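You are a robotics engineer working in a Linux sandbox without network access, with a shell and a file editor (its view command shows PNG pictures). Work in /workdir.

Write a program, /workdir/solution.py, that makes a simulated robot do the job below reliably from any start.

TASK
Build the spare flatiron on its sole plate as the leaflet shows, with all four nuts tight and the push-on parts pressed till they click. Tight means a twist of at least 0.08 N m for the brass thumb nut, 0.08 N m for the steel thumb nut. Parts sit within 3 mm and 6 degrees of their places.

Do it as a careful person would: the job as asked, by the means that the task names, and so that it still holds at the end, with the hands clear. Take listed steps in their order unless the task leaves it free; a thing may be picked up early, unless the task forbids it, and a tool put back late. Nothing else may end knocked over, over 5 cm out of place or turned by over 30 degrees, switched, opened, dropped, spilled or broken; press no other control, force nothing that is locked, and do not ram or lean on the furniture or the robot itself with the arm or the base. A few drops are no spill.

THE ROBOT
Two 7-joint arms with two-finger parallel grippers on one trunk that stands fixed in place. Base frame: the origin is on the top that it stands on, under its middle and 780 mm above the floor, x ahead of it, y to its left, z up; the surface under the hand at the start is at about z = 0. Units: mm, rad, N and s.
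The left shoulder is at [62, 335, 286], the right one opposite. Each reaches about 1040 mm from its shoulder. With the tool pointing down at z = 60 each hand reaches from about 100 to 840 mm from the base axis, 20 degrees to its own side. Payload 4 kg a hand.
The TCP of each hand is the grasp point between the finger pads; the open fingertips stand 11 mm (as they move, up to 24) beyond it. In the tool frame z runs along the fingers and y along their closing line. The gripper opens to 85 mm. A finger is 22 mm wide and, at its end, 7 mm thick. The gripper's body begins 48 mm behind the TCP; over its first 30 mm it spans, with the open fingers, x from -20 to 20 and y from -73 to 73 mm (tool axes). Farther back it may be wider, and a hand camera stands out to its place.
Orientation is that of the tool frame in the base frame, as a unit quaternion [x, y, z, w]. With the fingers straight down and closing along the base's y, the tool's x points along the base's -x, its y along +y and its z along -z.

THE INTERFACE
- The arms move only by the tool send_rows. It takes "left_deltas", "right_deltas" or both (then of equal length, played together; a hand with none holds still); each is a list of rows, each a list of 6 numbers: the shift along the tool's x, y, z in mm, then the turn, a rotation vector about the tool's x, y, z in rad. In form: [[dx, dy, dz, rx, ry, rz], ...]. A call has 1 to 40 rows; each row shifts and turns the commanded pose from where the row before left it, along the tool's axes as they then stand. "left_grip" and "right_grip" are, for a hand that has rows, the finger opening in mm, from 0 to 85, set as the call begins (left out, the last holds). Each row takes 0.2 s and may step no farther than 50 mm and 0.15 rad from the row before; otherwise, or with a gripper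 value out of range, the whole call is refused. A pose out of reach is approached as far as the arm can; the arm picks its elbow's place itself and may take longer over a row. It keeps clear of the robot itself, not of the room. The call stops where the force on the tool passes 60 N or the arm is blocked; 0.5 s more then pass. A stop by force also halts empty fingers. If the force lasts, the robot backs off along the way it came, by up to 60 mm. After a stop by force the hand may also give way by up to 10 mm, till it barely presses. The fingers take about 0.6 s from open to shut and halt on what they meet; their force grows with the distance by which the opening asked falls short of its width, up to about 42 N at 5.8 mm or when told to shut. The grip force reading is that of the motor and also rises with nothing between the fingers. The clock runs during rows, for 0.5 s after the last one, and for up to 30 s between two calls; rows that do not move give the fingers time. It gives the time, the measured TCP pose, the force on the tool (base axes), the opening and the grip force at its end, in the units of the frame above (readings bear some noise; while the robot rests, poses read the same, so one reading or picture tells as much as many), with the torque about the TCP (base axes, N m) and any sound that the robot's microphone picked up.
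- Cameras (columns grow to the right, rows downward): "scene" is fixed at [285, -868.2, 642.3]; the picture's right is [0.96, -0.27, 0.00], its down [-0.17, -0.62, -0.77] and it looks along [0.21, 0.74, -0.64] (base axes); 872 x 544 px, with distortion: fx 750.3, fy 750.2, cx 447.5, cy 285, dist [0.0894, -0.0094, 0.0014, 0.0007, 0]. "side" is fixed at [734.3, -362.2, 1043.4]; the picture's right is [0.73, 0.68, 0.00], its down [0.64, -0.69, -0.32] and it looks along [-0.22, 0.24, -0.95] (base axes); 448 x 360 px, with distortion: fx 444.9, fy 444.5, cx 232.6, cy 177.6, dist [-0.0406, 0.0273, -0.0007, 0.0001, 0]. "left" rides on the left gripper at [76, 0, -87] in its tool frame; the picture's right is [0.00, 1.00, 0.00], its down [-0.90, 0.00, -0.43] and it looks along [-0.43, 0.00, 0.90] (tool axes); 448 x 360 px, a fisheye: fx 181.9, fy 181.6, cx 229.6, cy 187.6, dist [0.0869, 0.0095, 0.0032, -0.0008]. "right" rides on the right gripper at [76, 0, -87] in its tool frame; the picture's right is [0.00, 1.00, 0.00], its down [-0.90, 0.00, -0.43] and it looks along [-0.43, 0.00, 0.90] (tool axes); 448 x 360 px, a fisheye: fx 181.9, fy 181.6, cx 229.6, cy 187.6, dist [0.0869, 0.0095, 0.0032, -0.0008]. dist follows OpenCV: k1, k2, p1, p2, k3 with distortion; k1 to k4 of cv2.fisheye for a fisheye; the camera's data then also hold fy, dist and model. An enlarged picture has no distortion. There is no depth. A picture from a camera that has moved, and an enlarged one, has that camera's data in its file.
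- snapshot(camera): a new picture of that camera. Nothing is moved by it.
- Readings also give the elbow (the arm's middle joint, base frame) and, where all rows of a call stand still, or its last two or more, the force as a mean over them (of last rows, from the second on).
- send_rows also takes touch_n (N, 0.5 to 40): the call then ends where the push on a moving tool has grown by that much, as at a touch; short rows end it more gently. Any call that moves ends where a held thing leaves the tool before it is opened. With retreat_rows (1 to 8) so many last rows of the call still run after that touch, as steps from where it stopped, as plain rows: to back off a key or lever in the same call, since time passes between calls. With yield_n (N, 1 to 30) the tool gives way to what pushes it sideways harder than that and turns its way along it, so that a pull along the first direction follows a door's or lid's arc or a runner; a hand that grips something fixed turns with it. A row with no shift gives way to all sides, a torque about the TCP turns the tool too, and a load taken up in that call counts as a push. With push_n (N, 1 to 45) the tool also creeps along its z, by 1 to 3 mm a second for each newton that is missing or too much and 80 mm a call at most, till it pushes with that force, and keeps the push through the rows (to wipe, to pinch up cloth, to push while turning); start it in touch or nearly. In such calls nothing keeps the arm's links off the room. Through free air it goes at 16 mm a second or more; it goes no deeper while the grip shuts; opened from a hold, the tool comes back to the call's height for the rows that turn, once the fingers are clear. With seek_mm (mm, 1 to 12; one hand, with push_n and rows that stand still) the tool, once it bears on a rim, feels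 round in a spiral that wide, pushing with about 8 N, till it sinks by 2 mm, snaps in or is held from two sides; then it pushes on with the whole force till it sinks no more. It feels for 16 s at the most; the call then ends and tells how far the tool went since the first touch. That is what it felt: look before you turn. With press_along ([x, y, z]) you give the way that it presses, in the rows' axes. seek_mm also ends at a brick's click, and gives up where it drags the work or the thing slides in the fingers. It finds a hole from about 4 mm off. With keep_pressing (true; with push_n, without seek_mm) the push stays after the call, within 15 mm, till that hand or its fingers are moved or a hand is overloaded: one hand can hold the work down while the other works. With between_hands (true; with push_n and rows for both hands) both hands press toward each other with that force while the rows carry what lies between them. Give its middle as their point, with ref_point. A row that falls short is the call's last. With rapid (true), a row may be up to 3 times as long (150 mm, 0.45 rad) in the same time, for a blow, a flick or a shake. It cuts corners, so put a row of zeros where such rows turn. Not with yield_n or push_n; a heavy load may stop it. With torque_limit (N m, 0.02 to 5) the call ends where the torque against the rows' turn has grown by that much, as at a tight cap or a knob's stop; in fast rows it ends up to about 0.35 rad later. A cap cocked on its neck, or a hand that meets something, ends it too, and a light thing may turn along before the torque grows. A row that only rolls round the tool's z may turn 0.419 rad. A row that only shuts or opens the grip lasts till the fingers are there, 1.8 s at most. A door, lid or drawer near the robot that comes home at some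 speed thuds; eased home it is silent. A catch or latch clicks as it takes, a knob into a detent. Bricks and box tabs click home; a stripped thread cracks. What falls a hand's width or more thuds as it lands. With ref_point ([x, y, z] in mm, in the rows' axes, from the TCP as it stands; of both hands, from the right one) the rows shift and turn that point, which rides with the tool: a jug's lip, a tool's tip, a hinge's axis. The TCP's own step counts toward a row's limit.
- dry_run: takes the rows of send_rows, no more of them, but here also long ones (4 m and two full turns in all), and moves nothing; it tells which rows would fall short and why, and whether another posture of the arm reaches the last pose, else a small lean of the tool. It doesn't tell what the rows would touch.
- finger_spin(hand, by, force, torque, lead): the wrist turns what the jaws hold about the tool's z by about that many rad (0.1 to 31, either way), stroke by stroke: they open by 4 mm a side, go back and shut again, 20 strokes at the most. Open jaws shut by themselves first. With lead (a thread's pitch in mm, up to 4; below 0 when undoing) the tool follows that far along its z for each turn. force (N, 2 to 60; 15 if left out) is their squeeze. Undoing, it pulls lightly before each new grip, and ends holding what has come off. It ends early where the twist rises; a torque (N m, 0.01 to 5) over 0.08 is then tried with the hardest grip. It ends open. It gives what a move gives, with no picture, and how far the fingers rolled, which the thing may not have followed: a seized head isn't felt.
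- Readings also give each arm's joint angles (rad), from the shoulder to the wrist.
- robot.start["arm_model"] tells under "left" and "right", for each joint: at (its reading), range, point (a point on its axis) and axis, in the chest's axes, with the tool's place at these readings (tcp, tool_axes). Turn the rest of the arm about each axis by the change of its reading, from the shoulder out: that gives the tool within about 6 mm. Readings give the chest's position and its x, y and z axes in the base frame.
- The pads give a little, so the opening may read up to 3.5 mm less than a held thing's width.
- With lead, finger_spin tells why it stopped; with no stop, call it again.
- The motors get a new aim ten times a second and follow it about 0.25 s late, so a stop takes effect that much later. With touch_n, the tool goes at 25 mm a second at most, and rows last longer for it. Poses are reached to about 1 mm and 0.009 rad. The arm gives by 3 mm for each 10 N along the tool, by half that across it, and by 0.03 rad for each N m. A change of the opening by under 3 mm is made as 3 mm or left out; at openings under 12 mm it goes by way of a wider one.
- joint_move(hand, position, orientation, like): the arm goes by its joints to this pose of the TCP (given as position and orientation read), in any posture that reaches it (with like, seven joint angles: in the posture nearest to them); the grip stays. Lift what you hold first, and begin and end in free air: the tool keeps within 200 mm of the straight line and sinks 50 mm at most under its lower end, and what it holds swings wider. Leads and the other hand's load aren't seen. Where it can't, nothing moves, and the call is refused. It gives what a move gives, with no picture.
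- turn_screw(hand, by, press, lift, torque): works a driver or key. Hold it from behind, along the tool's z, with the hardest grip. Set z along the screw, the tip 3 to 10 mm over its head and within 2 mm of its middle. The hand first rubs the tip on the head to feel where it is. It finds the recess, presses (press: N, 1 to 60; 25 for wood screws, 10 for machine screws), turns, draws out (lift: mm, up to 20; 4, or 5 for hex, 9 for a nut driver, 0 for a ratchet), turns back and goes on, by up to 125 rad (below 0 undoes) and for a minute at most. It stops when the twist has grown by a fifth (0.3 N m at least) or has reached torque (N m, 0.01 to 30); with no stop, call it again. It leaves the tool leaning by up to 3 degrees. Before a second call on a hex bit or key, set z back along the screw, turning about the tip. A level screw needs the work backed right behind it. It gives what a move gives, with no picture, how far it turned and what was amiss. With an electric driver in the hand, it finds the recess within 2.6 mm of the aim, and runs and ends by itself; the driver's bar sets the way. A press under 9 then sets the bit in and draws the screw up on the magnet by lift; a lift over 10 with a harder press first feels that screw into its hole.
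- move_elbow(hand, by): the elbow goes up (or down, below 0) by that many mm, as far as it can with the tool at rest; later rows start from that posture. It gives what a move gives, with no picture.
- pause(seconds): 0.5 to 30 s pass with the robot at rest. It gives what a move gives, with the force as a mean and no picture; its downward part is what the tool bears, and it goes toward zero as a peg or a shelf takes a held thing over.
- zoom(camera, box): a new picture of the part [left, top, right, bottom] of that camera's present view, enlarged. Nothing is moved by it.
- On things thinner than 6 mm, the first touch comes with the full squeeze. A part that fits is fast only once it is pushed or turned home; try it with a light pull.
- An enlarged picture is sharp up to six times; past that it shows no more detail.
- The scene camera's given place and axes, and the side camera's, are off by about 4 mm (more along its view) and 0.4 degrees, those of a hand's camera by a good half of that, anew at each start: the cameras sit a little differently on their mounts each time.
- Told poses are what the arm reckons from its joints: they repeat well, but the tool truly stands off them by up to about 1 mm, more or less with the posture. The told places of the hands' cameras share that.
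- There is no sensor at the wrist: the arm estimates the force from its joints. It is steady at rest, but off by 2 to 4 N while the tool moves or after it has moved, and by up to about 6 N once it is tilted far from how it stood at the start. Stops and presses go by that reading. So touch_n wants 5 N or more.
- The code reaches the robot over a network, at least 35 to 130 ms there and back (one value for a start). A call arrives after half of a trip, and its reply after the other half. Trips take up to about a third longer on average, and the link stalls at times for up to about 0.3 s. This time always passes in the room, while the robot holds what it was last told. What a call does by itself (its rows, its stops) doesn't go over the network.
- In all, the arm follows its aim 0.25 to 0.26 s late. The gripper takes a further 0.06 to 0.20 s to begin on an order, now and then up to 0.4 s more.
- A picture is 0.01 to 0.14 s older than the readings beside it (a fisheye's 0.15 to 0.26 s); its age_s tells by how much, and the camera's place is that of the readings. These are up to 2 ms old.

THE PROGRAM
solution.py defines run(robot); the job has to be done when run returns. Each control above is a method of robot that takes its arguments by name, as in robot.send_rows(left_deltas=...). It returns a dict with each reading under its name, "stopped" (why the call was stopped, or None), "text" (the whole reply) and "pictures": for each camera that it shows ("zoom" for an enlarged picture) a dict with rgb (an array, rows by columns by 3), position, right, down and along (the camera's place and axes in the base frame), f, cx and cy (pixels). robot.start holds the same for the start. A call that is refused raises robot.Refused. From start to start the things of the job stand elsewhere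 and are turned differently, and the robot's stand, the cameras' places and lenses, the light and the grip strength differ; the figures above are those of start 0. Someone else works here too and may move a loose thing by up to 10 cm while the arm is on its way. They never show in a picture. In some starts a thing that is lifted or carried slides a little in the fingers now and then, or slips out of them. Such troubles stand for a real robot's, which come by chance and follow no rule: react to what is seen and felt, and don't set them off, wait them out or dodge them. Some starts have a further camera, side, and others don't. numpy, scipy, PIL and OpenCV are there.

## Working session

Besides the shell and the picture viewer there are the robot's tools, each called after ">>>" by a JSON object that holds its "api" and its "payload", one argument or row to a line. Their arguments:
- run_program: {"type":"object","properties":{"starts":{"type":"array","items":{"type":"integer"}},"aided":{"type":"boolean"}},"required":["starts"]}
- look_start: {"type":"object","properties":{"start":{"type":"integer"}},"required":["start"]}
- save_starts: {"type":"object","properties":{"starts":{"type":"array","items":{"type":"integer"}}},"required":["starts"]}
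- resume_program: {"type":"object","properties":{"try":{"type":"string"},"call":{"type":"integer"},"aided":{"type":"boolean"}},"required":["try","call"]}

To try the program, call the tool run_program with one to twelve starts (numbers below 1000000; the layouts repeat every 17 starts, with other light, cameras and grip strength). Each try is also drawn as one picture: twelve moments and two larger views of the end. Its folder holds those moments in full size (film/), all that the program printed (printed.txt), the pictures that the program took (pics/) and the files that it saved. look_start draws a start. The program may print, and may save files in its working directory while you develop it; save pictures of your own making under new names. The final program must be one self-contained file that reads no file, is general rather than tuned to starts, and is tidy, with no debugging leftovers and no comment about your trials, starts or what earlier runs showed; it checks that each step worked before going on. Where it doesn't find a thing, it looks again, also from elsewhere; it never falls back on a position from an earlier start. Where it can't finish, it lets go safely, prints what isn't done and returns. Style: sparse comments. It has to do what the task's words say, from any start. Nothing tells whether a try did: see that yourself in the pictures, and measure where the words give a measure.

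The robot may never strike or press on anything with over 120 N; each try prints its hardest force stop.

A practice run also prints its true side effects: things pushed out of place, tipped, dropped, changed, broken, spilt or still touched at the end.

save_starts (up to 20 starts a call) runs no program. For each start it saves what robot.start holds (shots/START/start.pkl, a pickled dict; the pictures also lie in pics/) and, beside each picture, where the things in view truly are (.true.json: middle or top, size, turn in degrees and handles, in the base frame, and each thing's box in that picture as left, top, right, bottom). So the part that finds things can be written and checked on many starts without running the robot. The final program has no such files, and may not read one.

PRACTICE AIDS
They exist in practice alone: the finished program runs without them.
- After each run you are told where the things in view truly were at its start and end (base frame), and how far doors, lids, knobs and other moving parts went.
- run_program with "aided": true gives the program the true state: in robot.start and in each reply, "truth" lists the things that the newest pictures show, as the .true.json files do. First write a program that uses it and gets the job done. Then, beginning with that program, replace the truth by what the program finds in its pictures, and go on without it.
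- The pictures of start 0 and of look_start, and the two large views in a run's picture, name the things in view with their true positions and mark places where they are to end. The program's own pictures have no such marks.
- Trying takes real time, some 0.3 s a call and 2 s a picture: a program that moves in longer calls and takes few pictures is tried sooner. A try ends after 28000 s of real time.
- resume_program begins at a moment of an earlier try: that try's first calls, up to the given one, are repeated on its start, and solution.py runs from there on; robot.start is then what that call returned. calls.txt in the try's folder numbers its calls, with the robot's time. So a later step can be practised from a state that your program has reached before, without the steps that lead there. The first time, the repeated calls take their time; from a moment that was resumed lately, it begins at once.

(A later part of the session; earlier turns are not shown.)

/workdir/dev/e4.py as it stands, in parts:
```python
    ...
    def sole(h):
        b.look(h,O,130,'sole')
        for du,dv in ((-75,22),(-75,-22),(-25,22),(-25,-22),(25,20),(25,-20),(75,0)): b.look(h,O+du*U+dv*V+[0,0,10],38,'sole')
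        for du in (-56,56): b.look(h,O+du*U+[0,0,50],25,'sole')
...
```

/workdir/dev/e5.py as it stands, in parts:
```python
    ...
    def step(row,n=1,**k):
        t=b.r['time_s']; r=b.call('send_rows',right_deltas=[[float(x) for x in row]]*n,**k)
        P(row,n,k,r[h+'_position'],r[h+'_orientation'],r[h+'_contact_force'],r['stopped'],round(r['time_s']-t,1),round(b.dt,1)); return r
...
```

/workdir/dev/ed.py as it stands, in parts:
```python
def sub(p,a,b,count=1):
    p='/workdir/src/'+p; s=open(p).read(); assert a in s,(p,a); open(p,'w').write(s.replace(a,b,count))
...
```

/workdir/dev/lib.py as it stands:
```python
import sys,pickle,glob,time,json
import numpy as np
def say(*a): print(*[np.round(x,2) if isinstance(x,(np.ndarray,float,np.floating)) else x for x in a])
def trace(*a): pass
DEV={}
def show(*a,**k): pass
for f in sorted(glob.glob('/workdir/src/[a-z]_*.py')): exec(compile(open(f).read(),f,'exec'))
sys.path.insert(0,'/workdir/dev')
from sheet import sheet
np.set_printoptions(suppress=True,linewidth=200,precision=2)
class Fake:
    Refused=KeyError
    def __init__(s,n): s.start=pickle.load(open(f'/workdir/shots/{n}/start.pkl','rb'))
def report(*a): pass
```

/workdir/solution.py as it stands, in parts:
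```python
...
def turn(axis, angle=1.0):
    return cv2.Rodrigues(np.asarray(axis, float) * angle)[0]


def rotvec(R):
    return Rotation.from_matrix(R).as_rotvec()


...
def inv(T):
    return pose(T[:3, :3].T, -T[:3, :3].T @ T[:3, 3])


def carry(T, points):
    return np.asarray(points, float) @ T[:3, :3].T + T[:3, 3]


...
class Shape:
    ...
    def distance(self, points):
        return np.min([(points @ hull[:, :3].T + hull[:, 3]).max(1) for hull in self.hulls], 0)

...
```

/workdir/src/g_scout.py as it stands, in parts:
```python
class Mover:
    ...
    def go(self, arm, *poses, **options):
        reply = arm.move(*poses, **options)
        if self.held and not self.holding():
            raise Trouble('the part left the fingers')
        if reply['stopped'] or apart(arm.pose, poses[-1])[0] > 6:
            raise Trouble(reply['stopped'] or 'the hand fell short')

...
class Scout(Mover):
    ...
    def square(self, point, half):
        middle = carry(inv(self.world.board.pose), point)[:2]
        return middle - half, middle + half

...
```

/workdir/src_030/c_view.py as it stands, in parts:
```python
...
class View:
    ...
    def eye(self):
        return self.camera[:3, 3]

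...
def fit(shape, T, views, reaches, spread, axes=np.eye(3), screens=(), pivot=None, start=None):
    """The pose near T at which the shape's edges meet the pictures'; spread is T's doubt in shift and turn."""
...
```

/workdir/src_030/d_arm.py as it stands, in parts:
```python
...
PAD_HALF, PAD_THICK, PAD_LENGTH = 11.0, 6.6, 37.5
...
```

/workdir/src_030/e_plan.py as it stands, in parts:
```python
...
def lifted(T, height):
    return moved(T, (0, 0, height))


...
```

```bash
cd /workdir; cat dev/simall.sh; head -30 dev/sim.py; sed -n 50,56p src/d_arm.py; sed -n 106,112p src/e_plan.py; sed -n 129,134p src/e_plan.py; sed -n 240,247p src/f_find.py; sed -n 276,290p src/g_scout.py; sed -n 52,56p src/h_job.py; sed -n 320,346p src/h_job.py; grep -n "def fit(" -A12 src/*.py; grep -n "fit(" src/*.py
```

```text
export OMP_NUM_THREADS=1 OPENBLAS_NUM_THREADS=1; cd /workdir
timeout 1500 python3 dev/sim.py $(for i in 0 1 2 3 4 5 6 7; do echo $i$1; done) > /tmp/s1.txt 2>&1 & timeout 1500 python3 dev/sim.py $(for i in 8 9 10 11 12 13 14 15 16; do echo $i$1; done) > /tmp/s2.txt 2>&1; wait
cat /tmp/s1.txt /tmp/s2.txt | grep -v "is built\|^  File\|^    [~a-z]*[~^.]\|^$" | sed -E "s/\{'dry[^}]*\}//; s/picks.*//" | cut -c1-330
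"""sim.py LAYOUT[:seed[:faults]] ...: whole job on a kinematic robot with truth-based perception and a swept collision check"""
exec(open('/workdir/dev/lib.py').read()); exec(open('/workdir/dev/truth.py').read())
import traceback, os, resource
VERBOSE=os.environ.get('V'); S=None; BLANK=np.zeros((448,448,3),np.uint8)
_say=say
def say(*a):
    if a[0]=='plan': S.plans.append(f"{S.step.split()[0][:5]}{'*' if a[1] else ''}:{a[2][0]}{a[4]:.0f}/{np.degrees(angle(a[6],-Z)):.0f}/m{a[10]:.1f}")
    if VERBOSE or a[0] in('TROUBLE','REFUSED','HIT','FAULT') or 'Traceback' in str(a[0]): _say(f'  [{S.n} {S.step} {S.t:.0f}s]',*a)
    if a[0]=='drag':
        _say('drag',*a[1:]); b=min(S.W.bodies[2:],key=lambda b:np.linalg.norm(b.middle-S.B.active.pose[:3,3]+[0,0,30])); b.pose=moved(b.pose,a[2]*[.5,.5,0]); S.settle(b)
def nut_truth(*a): pass
def checkpoint(name,B): S.step=name; S.B=B; S.marks.append((name,S.t))
class Refused(Exception): pass
class Sim:
    Refused=Refused
    def __init__(s,n,seed,faults):
        global S; S=s
        s.n,s.rng,s.faults,s.t,s.step,s.marks,s.hits,s.calls,s.picks=n,np.random.default_rng(seed),faults,0,'',[],[],Counter(),Counter()
        s.plans=[]; s.start=Fake(n).start; s.now={k:v for k,v in s.start.items() if k!='pictures'}
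        rig=Rig(s); s.arms={a.side:a for a in rig.arms}
        global sight_board; sight_board=lambda rig:np.eye(4)
        s.W=W=true_world(rig,shot_truth(n)).world
        s.sole=W.bodies[0]
        KINDS={st.kind.name:st.kind for st in LEAFLET.values()}; f=f'/workdir/dev/seen/{n}.pkl'
        if os.path.exists(f):
            F,L=pickle.load(open(f,'rb')); L=[(KINDS[k],W.board.pose@inv(F)@T,sc) for k,T,sc in L]
            W.bodies=[b for b in W.bodies if b.kind not in(CAP,SLEEVE)]+[Body(k,max([l for l in L if l[0] is k],key=lambda l:l[2])[1]) for k in (CAP,SLEEVE) if any(l[0] is k for l in L)]
            for b in W.bodies[2:]:
                for k,T,sc in L:
                    t=angle(T[:3,2],Z)
def gripper_balls(width, shut):
    """Balls (x, y, z, r) that fill the hand at an opening, with the fingers as long as they get at `shut`."""
    h, end = width / 2, tip(width)
    rim = [(x, 0) for x in np.linspace(-PAD_HALF, PAD_HALF, 7)] + [(x, z) for x in (PAD_HALF, -PAD_HALF) for z in (5, 11, 19, 28, 37)]
    balls = [(x, h + y, tip(shut) - z, 0) for x, z in rim for y in (0, PAD_THICK)]
    balls += [(x, h + 3.3, tip(shut) - z, 3.3) for x in np.linspace(-7.7, 7.7, 5) for z in (3.3, 9, 16, 24, 33)]
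    balls += [(x, h + 11, end - z, 2.7) for x in (-5, 0, 5) for z in (8.5, 16, 24, 32)]
                gaps = np.minimum(gaps, points[..., 2] - radii - body.pose[2, 3] + BOARD_THICKNESS)
            corners = carry(body.pose, body.shape.corners)
            near = points[..., 2] - radii < corners[:, 2].max() + cap
            for k in (0, 1):
                near &= (points[..., k] + radii > corners[:, k].min() - cap) & (points[..., k] - radii < corners[:, k].max() + cap)
            if near.any():
                gaps[near] = np.minimum(gaps[near], body.shape.distance(carry(inv(body.pose), points[near])) - radii[near])
        """For each pose, the penalty for being like ones that were tried before."""
        penalty = np.zeros(len(poses))
        for other, T, weight in self.shunned:
            alike = (np.linalg.norm((poses - T)[:, :3, 3], axis=1) < reach) & (np.sum(poses[:, :3, :3] * T[:3, :3], (1, 2)) > 2.75)
            penalty += weight * alike * (other is arm)
        return penalty
        whole, borne = ((normals.T * w) @ normals + 0.02 * w.sum() * np.eye(3) for w in (worth, worth * weight))
        weakest = np.linalg.eigvals(np.linalg.solve(whole, borne)).real.min()
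        colour, lean = colour_match(kind.shape, T, views, screens), angle(at_rest(kind, T[:3, :3])[2], T[2, :3])
        sunk = -min(shape.distance(carry(inv(F) @ T, thinned(kind.shape.corners, 80))).min() for shape, F, _ in screens)
        body.score = 0.4 * weakest + 0.25 * colour + 0.35 * np.average(contrast, weights=worth) - 0.1 * min(lean, 0.4) - 0.03 * np.clip(sunk - 1.2, 0, 5)
        body.evidence = body.score + 0.3 * worth @ weight / worth.sum() + 0.06 * np.log(worth.sum() / len(views))
    return body

        """A loose part of this kind, as seen from close by: one at the seat, or else rather one near the given point."""
        def at_seat(b):
            return np.linalg.norm((b.middle - seat)[:2]) < 6 and (b in self.loose or kind.fit == 'screw' and not self.missed(b))

        for k, renew in enumerate([None, self.survey, partial(self.look_round, self.sole.middle, kind), self.survey, self.survey]):
            if renew:
                renew()
            for _ in range(8):
                options = [b for b in self.loose + self.leads if b.kind is kind and (b.sure or at_seat(b) or self.missed(b) < k + 2)]
                if not options:
                    break
                body = max(options, key=lambda b: (at_seat(b), b.sure, b in self.loose, b.score - 0.1 * self.missed(b)
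                                                   + 0.1 * (np.linalg.norm(b.middle - near) < 90)))
                if body.sure:
                    return body
        hx, hy = BOARD_HALF - 45 - 0.4 * body.kind.radius
        places = carry(world.board.pose, [(x, y, 0) for x in np.arange(-hx, hx, 20) for y in np.arange(-hy, hy, 20)])
        free = np.min([b.shape.distance(carry(inv(b.pose), places + [0, 0, 4])) for b in world.bodies + self.leads if b is not body], 0)
        away = np.linalg.norm(places - self.sole.pose[:3, 3], axis=1)
        chosen = []
        grasp = self.held
        arm, kind = grasp.arm, step.kind
        spin = pose((inv(self.seat_of(step)) @ grasp.goal)[:3, :3])
        if kind.large and np.hypot(*(grasp.body.pose - grasp.goal)[:2, 3]) < 6 and apart(grasp.body.pose, grasp.goal)[1] < 0.3:
            self.go(arm, lifted(grasp.goal, step.rise + 8) @ grasp.inner, step=3)  # Cocked on its pins, it must rise and level at once.
        for last in (False, True):
            self.aim_at_pins(step, spin)
            home = self.seat_of(step) @ spin
            self.travel(arm, lifted(home, step.rise + 8) @ grasp.inner, still=3)
            if not self.check_hold():
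                raise Trouble('the part slid in the fingers')
            self.go(arm, lifted(home, step.rise + 3) @ grasp.inner, step=4)
            deep = 2.0 if kind.fit == 'loose' else step.rise + (1 if kind is FUSE else -2.5)
            for force in (6, 10):
                arm.move(lifted(home, -4) @ grasp.inner, step=4, touch_n=force)
                height = (arm.pose @ inv(grasp.inner) - home)[2, 3]
                say('touch', (arm.pose @ inv(grasp.inner) - home)[:3, 3], arm.reading('contact_force'))  #dev
                if height < deep or not self.holding():
                    break
            if not self.clicked and not self.holding():
                raise Trouble('the part left the fingers')
            if kind.fit == 'push' and height < deep and not self.clicked:
                arm.press((8, 16, 24))
            if self.clicked or height < deep or last and height < (step.rise - 0.5 if kind.fit == 'push' else min(step.rise - 3, 8)):
                self.iron.append(grasp.body)
                return self.let_go()
            self.go(arm, lifted(home, step.rise + 12) @ grasp.inner, step=6)
src/c_view.py:160:def fit(shape, T, views, reaches, spread, axes=np.eye(3), screens=(), pivot=None, start=None):
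src/c_view.py-161-    """The pose near T at which the shape's edges meet the pictures'; spread is T's doubt in shift and turn."""
src/c_view.py-162-    pivot = np.mean(shape.bounds, 0) if pivot is None else pivot
src/c_view.py-163-    prior, now = 1 / np.square(spread), T if start is None else start
src/c_view.py-164-    for reach in reaches:
src/c_view.py-165-        points, normals, gaps, weight, worth = edge_gaps(shape, now, views, reach, screens)
src/c_view.py-166-        centre = carry(now, pivot)
src/c_view.py-167-        J = np.c_[normals @ axes, np.cross(points - centre, normals) @ axes]
src/c_view.py-168-        gone = np.r_[(centre - carry(T, pivot)) @ axes, rotvec(now[:3, :3] @ T[:3, :3].T) @ axes]
src/c_view.py-169-        d = np.zeros(6)
src/c_view.py-170-        for _ in range(4):
src/c_view.py-171-            w = weight * worth / (1 + ((gaps - J @ d) / (reach / 3)) ** 2) / max(1, reach)
src/c_view.py-172-            d = np.linalg.solve(J.T @ (J * w[:, None]) + np.diag(prior), J.T @ (w * gaps) - prior * gone)
src/c_view.py:160:def fit(shape, T, views, reaches, spread, axes=np.eye(3), screens=(), pivot=None, start=None):
src/f_find.py:261:            T = fit(kind.shape, T, [view], (1.5, 1, 0.7, 0.5), [1, 1, 1, 0.01, 0.01, 0.01])
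src/f_find.py:271:    free = fit(kind.shape, body.pose, views, reaches, [3, 3, 2, lean, lean, 0.2], screens=screens)
src/f_find.py:276:        T = fit(kind.shape, T, views, reaches[-5:] + [0.5], [3, 3, 0.5, 1e-4, 1e-4, 0.2], screens=screens)
src/f_find.py:285:def refit(body, views, screens, pivot, spin):
src/f_find.py:292:            T = fit(body.shape, T, views, reaches, [1.5, 1.5, 0.7, lean, lean, spin], screens=screens, pivot=pivot)
src/f_find.py:302:    fits = [fit(body.shape, body.pose @ pose(R, foot - R @ foot), views, (3, 2.5, 2, 1.5, 1, 0.7, 0.5, 0.5),
src/f_find.py:345:        return judged(kind, fit(kind.shape, T, near, reaches, [3, 3, 2, lean, lean, 0.2], screens=screens), near, screens)
src/g_scout.py:197:        fits = [fit(BOARD.shape, T, views, (20, 14, 10, 7, 4, 3, 2, 1, 1), [20, 20, 0.3, 1e-4, 1e-4, 0.03])
src/h_job.py:156:        fits = [fit(body.shape, was, views, reaches + (2, 1.5, 1, 0.7, 0.5, 0.5), spread, pivot=pivot)
src/h_job.py:234:            T = fit(top.shape, T, views, (4, 3, 2, 1.5, 1, 1), [3, 3, 0.3, 1e-4, 1e-4, 0.03], screens=screens)
src/h_job.py:310:        score, T = refit(host, views, screens, pivot, 0.01 if len(step.pins) > 1 else 1e-4)
src/h_job.py:377:        fits = [fit(body.shape, T, views, (3, 2.5, 2, 1.5, 1, 0.7, 0.5, 0.5), [1.5, 1.5, 3, lean, lean, 0.02], screens=screens)
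```

```bash
cd /workdir; cp -r src src_031; cp solution.py /tmp/sol_before.py; sed -n 172,180p src/c_view.py; grep -n "axes=\|start=" src/*.py dev/sim.py dev/lib.py dev/truth.py | head; cat dev/ed.py
```

```text
            d = np.linalg.solve(J.T @ (J * w[:, None]) + np.diag(prior), J.T @ (w * gaps) - prior * gone)
        R = turn(axes @ d[3:]) @ now[:3, :3]
        now = pose(R, centre + axes @ d[:3] - R @ pivot)
    return now


def support(shape, T, views, screens=(), reach=0.5):
    """The share of the shape's visible edges that the pictures bear out."""
    _, _, _, weight, worth = edge_gaps(shape, T, views, reach, screens)
src/c_view.py:160:def fit(shape, T, views, reaches, spread, axes=np.eye(3), screens=(), pivot=None, start=None):
dev/sim.py:19:        s.plans=[]; s.start=Fake(n).start; s.now={k:v for k,v in s.start.items() if k!='pictures'}
dev/sim.py:193:def fit(shape,T,views,reaches,spread,axes=None,screens=(),pivot=None,start=None):
dev/lib.py:13:    def __init__(s,n): s.start=pickle.load(open(f'/workdir/shots/{n}/start.pkl','rb'))
def sub(p,a,b,count=1):
    p='/workdir/src/'+p; s=open(p).read(); assert a in s,(p,a); open(p,'w').write(s.replace(a,b,count))
def between(p,a,b,new):
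    p='/workdir/src/'+p; s=open(p).read(); i=s.index(a); j=s.index(b,i) if b else len(s); open(p,'w').write(s[:i]+new+s[j:])
```

```bash
cd /workdir; cat > /tmp/e.py <<'EOF'
exec(open('/workdir/dev/ed.py').read())
sub('c_view.py',"def fit(shape, T, views, reaches, spread, axes=np.eye(3), screens=(), pivot=None, start=None):","def fit(shape, T, views, reaches, spread, screens=(), pivot=None):")
sub('c_view.py',"1 / np.square(spread), T if start is None else start","1 / np.square(spread), T")
sub('c_view.py',"J = np.c_[normals @ axes, np.cross(points - centre, normals) @ axes]","J = np.c_[normals, np.cross(points - centre, normals)]")
sub('c_view.py',"gone = np.r_[(centre - carry(T, pivot)) @ axes, rotvec(now[:3, :3] @ T[:3, :3].T) @ axes]","gone = np.r_[centre - carry(T, pivot), rotvec(now[:3, :3] @ T[:3, :3].T)]")
sub('c_view.py',"R = turn(axes @ d[3:]) @ now[:3, :3]","R = turn(d[3:]) @ now[:3, :3]")
sub('c_view.py',"centre + axes @ d[:3] - R @ pivot","centre + d[:3] - R @ pivot")
sub('d_arm.py',"rim = [(x, 0) for x in np.linspace(-PAD_HALF, PAD_HALF, 7)] + [(x, z) for x in (PAD_HALF, -PAD_HALF) for z in (5, 11, 19, 28, 37)]",
 "rim = [(x, 0) for x in np.linspace(-PAD_HALF, PAD_HALF, 7)]\n    rim += [(x, z) for x in (PAD_HALF, -PAD_HALF) for z in (5, 11, 19, 28, 37)]")
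sub('e_plan.py',"""                near &= (points[..., k] + radii > corners[:, k].min() - cap) & (points[..., k] - radii < corners[:, k].max() + cap)
""","""                near &= points[..., k] + radii > corners[:, k].min() - cap
                near &= points[..., k] - radii < corners[:, k].max() + cap
""")
sub('e_plan.py',"""            alike = (np.linalg.norm((poses - T)[:, :3, 3], axis=1) < reach) & (np.sum(poses[:, :3, :3] * T[:3, :3], (1, 2)) > 2.75)
""","""            alike = np.linalg.norm((poses - T)[:, :3, 3], axis=1) < reach
            alike &= np.sum(poses[:, :3, :3] * T[:3, :3], (1, 2)) > 2.75
""")
sub('f_find.py',"""0.35 * np.average(contrast, weights=worth) - 0.1 * min(lean, 0.4) - 0.03 * np.clip(sunk - 1.2, 0, 5)
""","""0.35 * np.average(contrast, weights=worth)
        body.score -= 0.1 * min(lean, 0.4) + 0.03 * np.clip(sunk - 1.2, 0, 5)
""")
sub('g_scout.py',"""        for k, renew in enumerate([None, self.survey, partial(self.look_round, self.sole.middle, kind), self.survey, self.survey]):
""","""        round_the_iron = partial(self.look_round, self.sole.middle, kind)
        for k, renew in enumerate([None, self.survey, round_the_iron, self.survey, self.survey]):
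""")
sub('h_job.py',"""        free = np.min([b.shape.distance(carry(inv(b.pose), places + [0, 0, 4])) for b in world.bodies + self.leads if b is not body], 0)
""","""        others = [b for b in world.bodies + self.leads if b is not body]
        free = np.min([b.shape.distance(carry(inv(b.pose), places + [0, 0, 4])) for b in others], 0)
""")
sub('h_job.py',"""            self.go(arm, lifted(grasp.goal, step.rise + 8) @ grasp.inner, step=3)  # Cocked on its pins, it must rise and level at once.
""","""            # A part that sits cocked on its pins comes free only if it rises and levels at once.
            self.go(arm, lifted(grasp.goal, step.rise + 8) @ grasp.inner, step=3)
""")
EOF
sed -n 48,68p src/h_job.py; python3 /tmp/e.py; python3 dev/build.py final; python3 dev/lint.py; diff /tmp/sol_before.py solution.py; awk 'length>130' solution.py | wc -l
```

```text
    def spots(self, body):
        """Free places on the board, well within reach."""
        world = self.world
        hx, hy = BOARD_HALF - 45 - 0.4 * body.kind.radius
        places = carry(world.board.pose, [(x, y, 0) for x in np.arange(-hx, hx, 20) for y in np.arange(-hy, hy, 20)])
        free = np.min([b.shape.distance(carry(inv(b.pose), places + [0, 0, 4])) for b in world.bodies + self.leads if b is not body], 0)
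        away = np.linalg.norm(places - self.sole.pose[:3, 3], axis=1)
        chosen = []
        for k in np.argsort(away / 12 - np.minimum(free - body.kind.radius, 45)):
            if len(chosen) < 4 and all(np.linalg.norm(places[k] - c) > 70 for c in chosen):
                chosen.append(places[k])
        return chosen

    def spare_goals(self, body, R):
        """For a grasp, the free places at which it can put the part down turned to R, and their bonus."""
        kind, world = body.kind, self.world
        places = np.array([resting(kind, turn(Z, a) @ R, p) for p in self.spots(body) for a in HEADINGS[::2]])
        free = world.clearance(places, kind.balls, bodies=[b for b in world.bodies if b is not body], cap=20)
        bonus = np.where(free > 12, -0.2 * (np.arange(len(places)) // 12), -99)
        if abs(R[2, 2]) < 0.5:
2438 lines
undefined []
unused def run
unused local __init__ {'edges'}
comment 229 # The iron's frame: origin on top of the sole at its thick post, x toward the tip.
comment 314 # The base mirrors what it lies on, so its outline counts less.
comment 1175 # Colours as they show when the board's wood shows as given here, and how far their lightness strays.
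long 1866 133 options = [b for b in self.loose + self.leads if b.kind is k
comment 1924 # Planning
comment 2003 # Picking and putting down
long 2047 132 for reaches, spread in (((), [0.6, 0.3, 0.4, 0.006, 0.02, 0.
comment 2155 # Seating
comment 2205 # A part that sits cocked on its pins comes free only if it rises and levels at once.
long 2224 133 if self.clicked or height < deep or last and height < (step.
comment 2315 # Tightening
comment 2361 # The job
comment 2386 # A host that has not clicked yet is pressed along.
605c605
< def fit(shape, T, views, reaches, spread, axes=np.eye(3), screens=(), pivot=None, start=None):
---
> def fit(shape, T, views, reaches, spread, screens=(), pivot=None):
608c608
<     prior, now = 1 / np.square(spread), T if start is None else start
---
>     prior, now = 1 / np.square(spread), T
612,613c612,613
<         J = np.c_[normals @ axes, np.cross(points - centre, normals) @ axes]
<         gone = np.r_[(centre - carry(T, pivot)) @ axes, rotvec(now[:3, :3] @ T[:3, :3].T) @ axes]
---
>         J = np.c_[normals, np.cross(points - centre, normals)]
>         gone = np.r_[centre - carry(T, pivot), rotvec(now[:3, :3] @ T[:3, :3].T)]
618,619c618,619
<         R = turn(axes @ d[3:]) @ now[:3, :3]
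<         now = pose(R, centre + axes @ d[:3] - R @ pivot)
---
>         R = turn(d[3:]) @ now[:3, :3]
>         now = pose(R, centre + d[:3] - R @ pivot)
679c679,680
<     rim = [(x, 0) for x in np.linspace(-PAD_HALF, PAD_HALF, 7)] + [(x, z) for x in (PAD_HALF, -PAD_HALF) for z in (5, 11, 19, 28, 37)]
---
>     rim = [(x, 0) for x in np.linspace(-PAD_HALF, PAD_HALF, 7)]
>     rim += [(x, z) for x in (PAD_HALF, -PAD_HALF) for z in (5, 11, 19, 28, 37)]
1008c1009,1010
<                 near &= (points[..., k] + radii > corners[:, k].min() - cap) & (points[..., k] - radii < corners[:, k].max() + cap)
---
>                 near &= points[..., k] + radii > corners[:, k].min() - cap
>                 near &= points[..., k] - radii < corners[:, k].max() + cap
1030c1032,1033
<             alike = (np.linalg.norm((poses - T)[:, :3, 3], axis=1) < reach) & (np.sum(poses[:, :3, :3] * T[:3, :3], (1, 2)) > 2.75)
---
>             alike = np.linalg.norm((poses - T)[:, :3, 3], axis=1) < reach
>             alike &= np.sum(poses[:, :3, :3] * T[:3, :3], (1, 2)) > 2.75
1413c1416,1417
<         body.score = 0.4 * weakest + 0.25 * colour + 0.35 * np.average(contrast, weights=worth) - 0.1 * min(lean, 0.4) - 0.03 * np.clip(sunk - 1.2, 0, 5)
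---
>         body.score = 0.4 * weakest + 0.25 * colour + 0.35 * np.average(contrast, weights=worth)
>         body.score -= 0.1 * min(lean, 0.4) + 0.03 * np.clip(sunk - 1.2, 0, 5)
1857c1861,1862
<         for k, renew in enumerate([None, self.survey, partial(self.look_round, self.sole.middle, kind), self.survey, self.survey]):
---
>         round_the_iron = partial(self.look_round, self.sole.middle, kind)
>         for k, renew in enumerate([None, self.survey, round_the_iron, self.survey, self.survey]):
1941c1946,1947
<         free = np.min([b.shape.distance(carry(inv(b.pose), places + [0, 0, 4])) for b in world.bodies + self.leads if b is not body], 0)
---
>         others = [b for b in world.bodies + self.leads if b is not body]
>         free = np.min([b.shape.distance(carry(inv(b.pose), places + [0, 0, 4])) for b in others], 0)
2199c2205,2206
<             self.go(arm, lifted(grasp.goal, step.rise + 8) @ grasp.inner, step=3)  # Cocked on its pins, it must rise and level at once.
---
>             # A part that sits cocked on its pins comes free only if it rises and levels at once.
>             self.go(arm, lifted(grasp.goal, step.rise + 8) @ grasp.inner, step=3)
3
```

```bash
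cd /workdir; grep -n "edges" solution.py | head -20; sed -n 1880,2160p solution.py
```

```text
123:    """A body made of convex lofts: its edges, hulls and skin points (a mirror's have no colour)."""
127:        self.edges = np.zeros((0, 14))
140:        self.edges = np.vstack([self.edges] + rows)
221:        """Indices of the edges that show from the eye."""
222:        e = self.edges
314:    shape.edges[:, 13] *= 0.25  # The base mirrors what it lies on, so its outline counts less.
320:    shape.edges = shape.edges[np.abs(shape.edges[:, 2] - 13.2) > 0.01]
544:        """Directions across edges: in space, and as doubled angles in the picture."""
550:        """How well the picture's edges at these pixels run like the given ones; blur is in mm."""
583:def visible_edges(shape, T, view, screens=(), most=400):
585:    k = thinned(k[view.shows(carry(T, shape.edges[k, :3]), screens)], most)
586:    e = shape.edges[k]
591:    """Visible edge points, their normals, the gaps to the pictures' edges, and weights."""
594:        points, tangents, k = visible_edges(shape, T, view, screens)
600:            rows.append(np.c_[points, normals, gaps, weight, shape.edges[k, 13] / (0.15 ** 2 + grain ** 2) / 4])
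606:    """The pose near T at which the shape's edges meet the pictures'; spread is T's doubt in shift and turn."""
624:    """The share of the shape's visible edges that the pictures bear out."""
654:    """The pads' edges, as the hand's camera sees them."""
660:    y, z = np.abs(shape.edges[:, 1]), shape.edges[:, 2] - tip(width)
661:    shape.edges = shape.edges[(z > -30) & ((y < inner + 6.4) | (z > -7))]


def sight_board(rig):
    """The board's rough pose, from all cameras; the hands draw aside if it does not show."""
    pictures = rig.robot.start['pictures']
    for _ in range(3):
        T = find_board([View(picture, told_camera(picture)) for picture in pictures.values()])
        if T is not None:
            return T
        for arm in rig.arms:
            arm.move(moved(arm.aim, (0, 60 * np.sign(arm.shoulder[1]), 40)), still=3)
        pictures = {name: rig.call('snapshot', camera=name)['pictures'][name] for name in pictures}
    raise Hopeless('the board is not to be seen')


class Builder(Scout):
    def __init__(self, rig):
        super().__init__(rig)
        self.built, self.silent, self.clicks, self.threaded, self.tried = {}, [], 0, False, []

    def seat_of(self, step):
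        return (self.built[step.host] if step.host else self.sole).pose @ step.seat

    @property
    def clicked(self):
        return self.rig.clicks > self.clicks

    def observe(self, arm, kind, T):
        if kind.large:
            spots = [((x, 0, kind.size[2] * (0.5 if kind is HANDLE else 1)), 46 if kind is HANDLE else 40) for x in (48, -52)]
        else:
            spots = [(kind.middle, kind.radius + 9)]
        return [view for point, radius in spots for view in self.look(arm, carry(T, point), radius)]

    def views_from(self, arm, hover, body, opening):
        """Pictures of the body from beside the hover pose and from it."""
        aside = self.vantage(arm, hover, [(-55, 0, -10), (0, 50, -10), (0, -50, -10), (0, 0, -60)], opening)
        self.take_over(arm)
        views = []
        for T in [*aside[:1], hover]:
            self.travel(arm, T, grip=opening, still=3)
            views += self.observe(arm, body.kind, body.pose)
        return views

    # Planning

    def plan_seat(self, step, body):
        kind = body.kind
        straight = kind.turns or kind.fit == 'screw' or body.tilt < 0.7

        def wanted(hold, way):
            fits = angle(way, -Z) < 0.01 if straight else 0.6 < angle(way, -Z) < 1.6
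            return Z if fits and hold is kind.holds[0] else None

        def goals(grasp):
            spins = [0, np.pi][:kind.turns] or HEADINGS
            return np.array([self.seat_of(step) @ pose(turn(Z, a)) @ grasp.spin for a in spins]), 0

        grasps = [g for g in self.world.grasps(body, wanted, 9) if g.tips[:, 2].min() > GAP - 0.05]
        return self.world.choose(grasps, goals, self.active, step.rise + 12)

    def spots(self, body):
        """Free places on the board, well within reach."""
        world = self.world
        hx, hy = BOARD_HALF - 45 - 0.4 * body.kind.radius
        places = carry(world.board.pose, [(x, y, 0) for x in np.arange(-hx, hx, 20) for y in np.arange(-hy, hy, 20)])
        others = [b for b in world.bodies + self.leads if b is not body]
        free = np.min([b.shape.distance(carry(inv(b.pose), places + [0, 0, 4])) for b in others], 0)
        away = np.linalg.norm(places - self.sole.pose[:3, 3], axis=1)
        chosen = []
        for k in np.argsort(away / 12 - np.minimum(free - body.kind.radius, 45)):
            if len(chosen) < 4 and all(np.linalg.norm(places[k] - c) > 70 for c in chosen):
                chosen.append(places[k])
        return chosen

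    def spare_goals(self, body, R):
        """For a grasp, the free places at which it can put the part down turned to R, and their bonus."""
        kind, world = body.kind, self.world
        places = np.array([resting(kind, turn(Z, a) @ R, p) for p in self.spots(body) for a in HEADINGS[::2]])
        free = world.clearance(places, kind.balls, bodies=[b for b in world.bodies if b is not body], cap=20)
        bonus = np.where(free > 12, -0.2 * (np.arange(len(places)) // 12), -99)
        if abs(R[2, 2]) < 0.5:
            ways = unit(-places[:, :3, 2] - Z)
            lines = unit(np.cross(ways, Z))
            hands = np.array([pose(np.c_[np.cross(y, z), y, z], T[:3, 3]) for y, z, T in zip(lines, ways, places)])
            bonus += 5 * np.max([world.postures(arm, hands @ pose(turn(Z, a)))[1]
                                 for arm in self.rig.arms for a in (0, np.pi)], 0) - 5

        def goals(grasp):
            here = places @ pose(swing(leaning(kind, R, (grasp.spin @ grasp.inner)[:3, 2]), R[2])) @ grasp.spin
            lowest = carry(here[0], kind.shape.corners)[:, 2].min()
            drop = max(0, lowest + GAP - carry(here[0], grasp.tips)[:, 2].min())
            return np.array([lifted(T, world.floors[1] - lowest + drop) for T in here]), bonus - 0.3 * drop - 99 * (drop > 4)

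        return goals

    def plan_move(self, body, R):
        """A grasp and a free place to put the part down, turned to R."""
        def wanted(hold, way):
            spin = turn(Z, heading(way) * (body.kind.turns == 0))
            up = spin @ leaning(body.kind, R, way @ spin)
            if body.kind.turns == 0:
                fits = abs(angle(way, -Z) - angle(up, Z)) < 1.0 and (hold.line is None or abs(R[2, 2]) < 0.5)
            else:
                fits = abs(hold.line @ R[2]) < 0.1 and angle(way, -up) < 1.0
            return up if fits else None

        grasps = self.world.grasps(body, wanted, 0.5 * (R[2, 2] > 0.9))
        return self.world.choose(grasps, self.spare_goals(body, R), self.active, 30)

    def plan(self, step, body):
        """The next grasp, and whether it takes the part to its seat; if not, nearer to upright or to a handier place."""
        grasp = self.plan_seat(step, body)
        if grasp:
            return grasp, True
        now, poor = at_rest(body.kind, body.pose[:3, :3])[2, 2], None
        for R in sorted(rests(body.kind), key=lambda R: -R[2, 2]):
            grasp = self.plan_move(body, R) if R[2, 2] > now - 0.1 else None
            if grasp and grasp.merit > 2.3 and not (poor and body.handled and R[2, 2] < now + 0.1):
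                return grasp, False
            poor = poor or grasp
        return poor, False

    # Picking and putting down

    def hover(self, grasp):
        depth = (carry(inv(grasp.inner), grasp.body.shape.corners)[:, 2]).min()
        return backed(grasp.pose, np.clip(tip(grasp.hold.width) - depth + 14, 30, 65))

    def measure(self, grasp, first):
        """Brings the hand over the part and fits its pose anew; at first, the handle's both ways round."""
        body, screens = grasp.body, self.screens(grasp.body)
        views = self.views_from(grasp.arm, self.hover(grasp), body, grasp.opening)
        guesses = [Body(body.kind, body.pose @ pose(turn(Z, a))) for a in [0, np.pi][:1 + (first and body.kind is HANDLE)]]
        fits = [judged(body.kind, refined(guess, views, screens, self.world.floors, 6), views, screens) for guess in guesses]
        found = max(fits, key=lambda b: b.evidence)
        if found.score < POSSIBLE:
            raise Trouble('the part is not where it was')
        body.pose = found.pose

    def pick(self, grasp):
        arm, body, hold = grasp.arm, grasp.body, grasp.hold
        self.travel(arm, self.hover(grasp), grip=grasp.opening, still=1)
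        self.go(arm, backed(grasp.pose, 25), step=20)
        for force in (8, 12):
            arm.move(grasp.pose, step=5, touch_n=force)
            if apart(arm.pose, grasp.pose)[0] < 2:
                arm.grip(0)
                break
        if not -5.5 < arm.width - hold.width < 3.5:
            arm.grip(grasp.opening)
            arm.move(self.hover(grasp), step=15)
            raise Trouble('the fingers did not close on the part')
        held = inv(arm.pose) @ body.pose
        line = held[:3, :3] @ hold.line if hold.line is not None else unit(Y - held[:3, 2] * held[1, 2])
        R = swing(line * np.sign(line[1]), Y) @ held[:3, :3]
        grasp.inner = inv(pose(R, carry(held, hold.middle) * [1, 0, 1] - R @ hold.middle))
        self.held = grasp

    def check_hold(self):
        """Fits the part's pose in the hand; tells whether it still sits as it was taken."""
        grasp = self.held
        arm, body, was, pivot = grasp.arm, grasp.body, inv(grasp.inner), grasp.hold.middle
        views = self.observe(arm, body.kind, arm.pose @ was)
        for view in views:
            view.camera, view.screens = arm.mount, [(view.screens[0][0], np.eye(4), 0.6)]
        fits = [fit(body.shape, was, views, reaches + (2, 1.5, 1, 0.7, 0.5, 0.5), spread, pivot=pivot)
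                for reaches, spread in (((), [0.6, 0.3, 0.4, 0.006, 0.02, 0.006]), ((7, 5, 4, 3), [2, 0.3, 2, 0.006, 0.15, 0.006]))]
        scores = [support(body.shape, T, views) for T in fits]
        slid = scores[1] > scores[0] + 0.12
        T = fits[int(slid)]
        if max(scores) > 0.3:
            grasp.inner = inv(T)
        distance, twist = apart(T @ shift(*pivot), was @ shift(*pivot))
        return max(scores) > 0.3 and distance < 2 and twist < 0.09

    def let_go(self):
        grasp, self.held = self.held, None
        grasp.body.pose = grasp.arm.pose @ inv(grasp.inner)
        grasp.arm.move(grip=grasp.opening, still=2)
        self.go(grasp.arm, self.hover(grasp), step=15)

    def put_down(self):
        grasp = self.held
        arm, body = grasp.arm, grasp.body
        self.travel(arm, lifted(grasp.goal, 20) @ grasp.inner, still=3)
        self.check_hold()
        target = lifted(grasp.goal, -4) @ grasp.inner
        self.go(arm, lifted(target, 18), step=10)
        for force in (6, 9):
            arm.move(target, step=3, touch_n=force)
            if arm.pose[2, 3] < target[2, 3] + 7:
                break
        self.let_go()
        place = np.r_[body.middle[:2], self.world.floor(body.middle)]
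        body.pose = resting(body.kind, at_rest(body.kind, body.pose[:3, :3]), place)
        body.sure, body.handled = False, True

    def set_aside(self):
        """Puts the held part down at a free place, upright if that can be done."""
        grasp, options = self.held, [(-20, self.held.body.pose)]
        for R in rests(grasp.body.kind):
            merit, goal = self.world.best_goal(grasp.arm, grasp, self.spare_goals(grasp.body, R), 30)
            options.append((merit + 5 * R[2, 2], goal))
        grasp.goal = max(options, key=lambda o: o[0])[1]
        self.put_down()

    def drag(self, body):
        """Draws a part that cannot be grasped toward free room, with the shut fingertips on its top."""
        world, ways = self.world, np.c_[np.cos(HEADINGS), np.sin(HEADINGS), 0 * HEADINGS]
        places, corners = body.middle + 15 * ways, carry(body.pose, body.shape.corners)
        walls = [b for b in world.bodies if b is not body] + [world.board] * int(world.floor(body.middle) < world.floors[1])
        room = np.min([b.shape.distance(carry(inv(b.pose), places)) for b in walls], 0)
        room -= 99 * (carry(inv(world.board.pose), places)[:, 1] < -BOARD_HALF[1] - 18)
        top, options = corners[corners[:, 2] > corners[:, 2].max() - 0.5].mean(0), []
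        for k, flip, lean in product(np.argsort(-room)[:7], (0, np.pi), (0, 0.25, -0.25, 0.5, -0.5)):
            R = turn(ways[k], lean) @ downward(HEADINGS[k] + flip)
            edge = R @ [0, -PAD_THICK * np.sign(R[2, 1].round(3)), tip(0)]
            stroke = np.array([pose(R, top - edge + d * ways[k]) for d in (-6, 9, 24)])
            if world.clearance(stroke, gripper_balls(0, 0), [body]).min() > 1.5:
                eases = [(world.postures(arm, stroke)[1].min(), arm) for arm in self.rig.arms]
                options += [(room[k] + 2 * ease - 2 * abs(lean), arm, stroke) for ease, arm in eases if ease > 0]
        merit, arm, (start, _, end) = max(options, key=lambda o: o[0], default=(-1, None, [None] * 3))
        if merit < 0:
            raise Trouble('there is no way to grasp it')
        self.take_over(arm)
        self.travel(arm, lifted(start, 40), grip=0, still=3)
        self.go(arm, lifted(start, 8), step=10, still=2)
        arm.move(lifted(start, -3), step=1.5, touch_n=5)
        end = lifted(end, arm.pose[2, 3] - start[2, 3] - 0.7)
        arm.move(end, step=2.5, still=2, loaded=True)
        self.go(arm, lifted(end, 30), step=8)
        body.pose, body.sure, body.handled = moved(body.pose, (end - start)[:3, 3] * [0.5, 0.5, 0]), False, True

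    def realign(self):
        """Looks whether the iron still stands where it did; if not, all is looked over anew."""
        top = [self.sole, *(b for b in self.built.values() if b.kind in (ELEMENT, PLATE, COVER, DECK))][-1]
        views, fits = self.stereo(top.middle, 140, 230), []
        for k, T in enumerate((top.pose, slid(top, views))):
            screens = [(b.shape, T @ inv(top.pose) @ b.pose, 0.3) for b in self.iron if b is not top]
            T = fit(top.shape, T, views, (4, 3, 2, 1.5, 1, 1), [3, 3, 0.3, 1e-4, 1e-4, 0.03], screens=screens)
            fits.append((support(top.shape, T, views, screens) - 0.1 * k, T))
        score, T = max(fits, key=lambda f: f[0])
        distance, twist = apart(T, top.pose)
        if score > 0.3 and distance + 100 * twist > 3:
            self.displace(self.iron, T @ inv(top.pose))
        if score < 0.3 or distance + 100 * twist > 6:
            self.survey()

    def free_hand(self):
        """Gets the hand empty and clear. Fingers that have lost their part may have shut on another, so they open first."""
        arm = self.active or self.rig.arms[0]
        if self.held:
            arm.move(still=5)
            if not self.holding():
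                body = self.held.body
                body.pose, self.held = arm.pose @ inv(self.held.inner), None
                body.pose[2, 3] -= body.middle[2] - self.world.floors[1] - 15
        if not self.held:
            arm.move(grip=arm.width + 8, still=5)
        arm.move(lifted(arm.aim, np.clip(260 - arm.aim[2, 3], 0, 60)), step=10, touch_n=20)
        if self.held:
            self.set_aside()

    def recover(self, step, body):
        """Frees the hand, and looks afresh at the iron and round where the part was last; it may be on its pins."""
        self.free_hand()
        self.realign()
        if body and body not in self.iron:
            self.forget([body])
            hung = [Body(step.kind, lifted(self.seat_of(step), height) @ pose(turn(Y, lean)))
                    for height in np.arange(3, step.rise, 10) for lean in (0, 0.15, -0.15)]
            near = np.linalg.norm((hung[0].middle - body.middle)[:2]) < 30
            self.look_round((hung[0] if near else body).middle, body.kind, [body] + hung * int(near))

    # Seating

    def sight_pins(self, pins, hover, screens):
        """Two poses near the hover from which the pins show past the fingers and the held part."""
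        grasp = self.held
        arm, body, width = grasp.arm, grasp.body, grasp.hold.width
```

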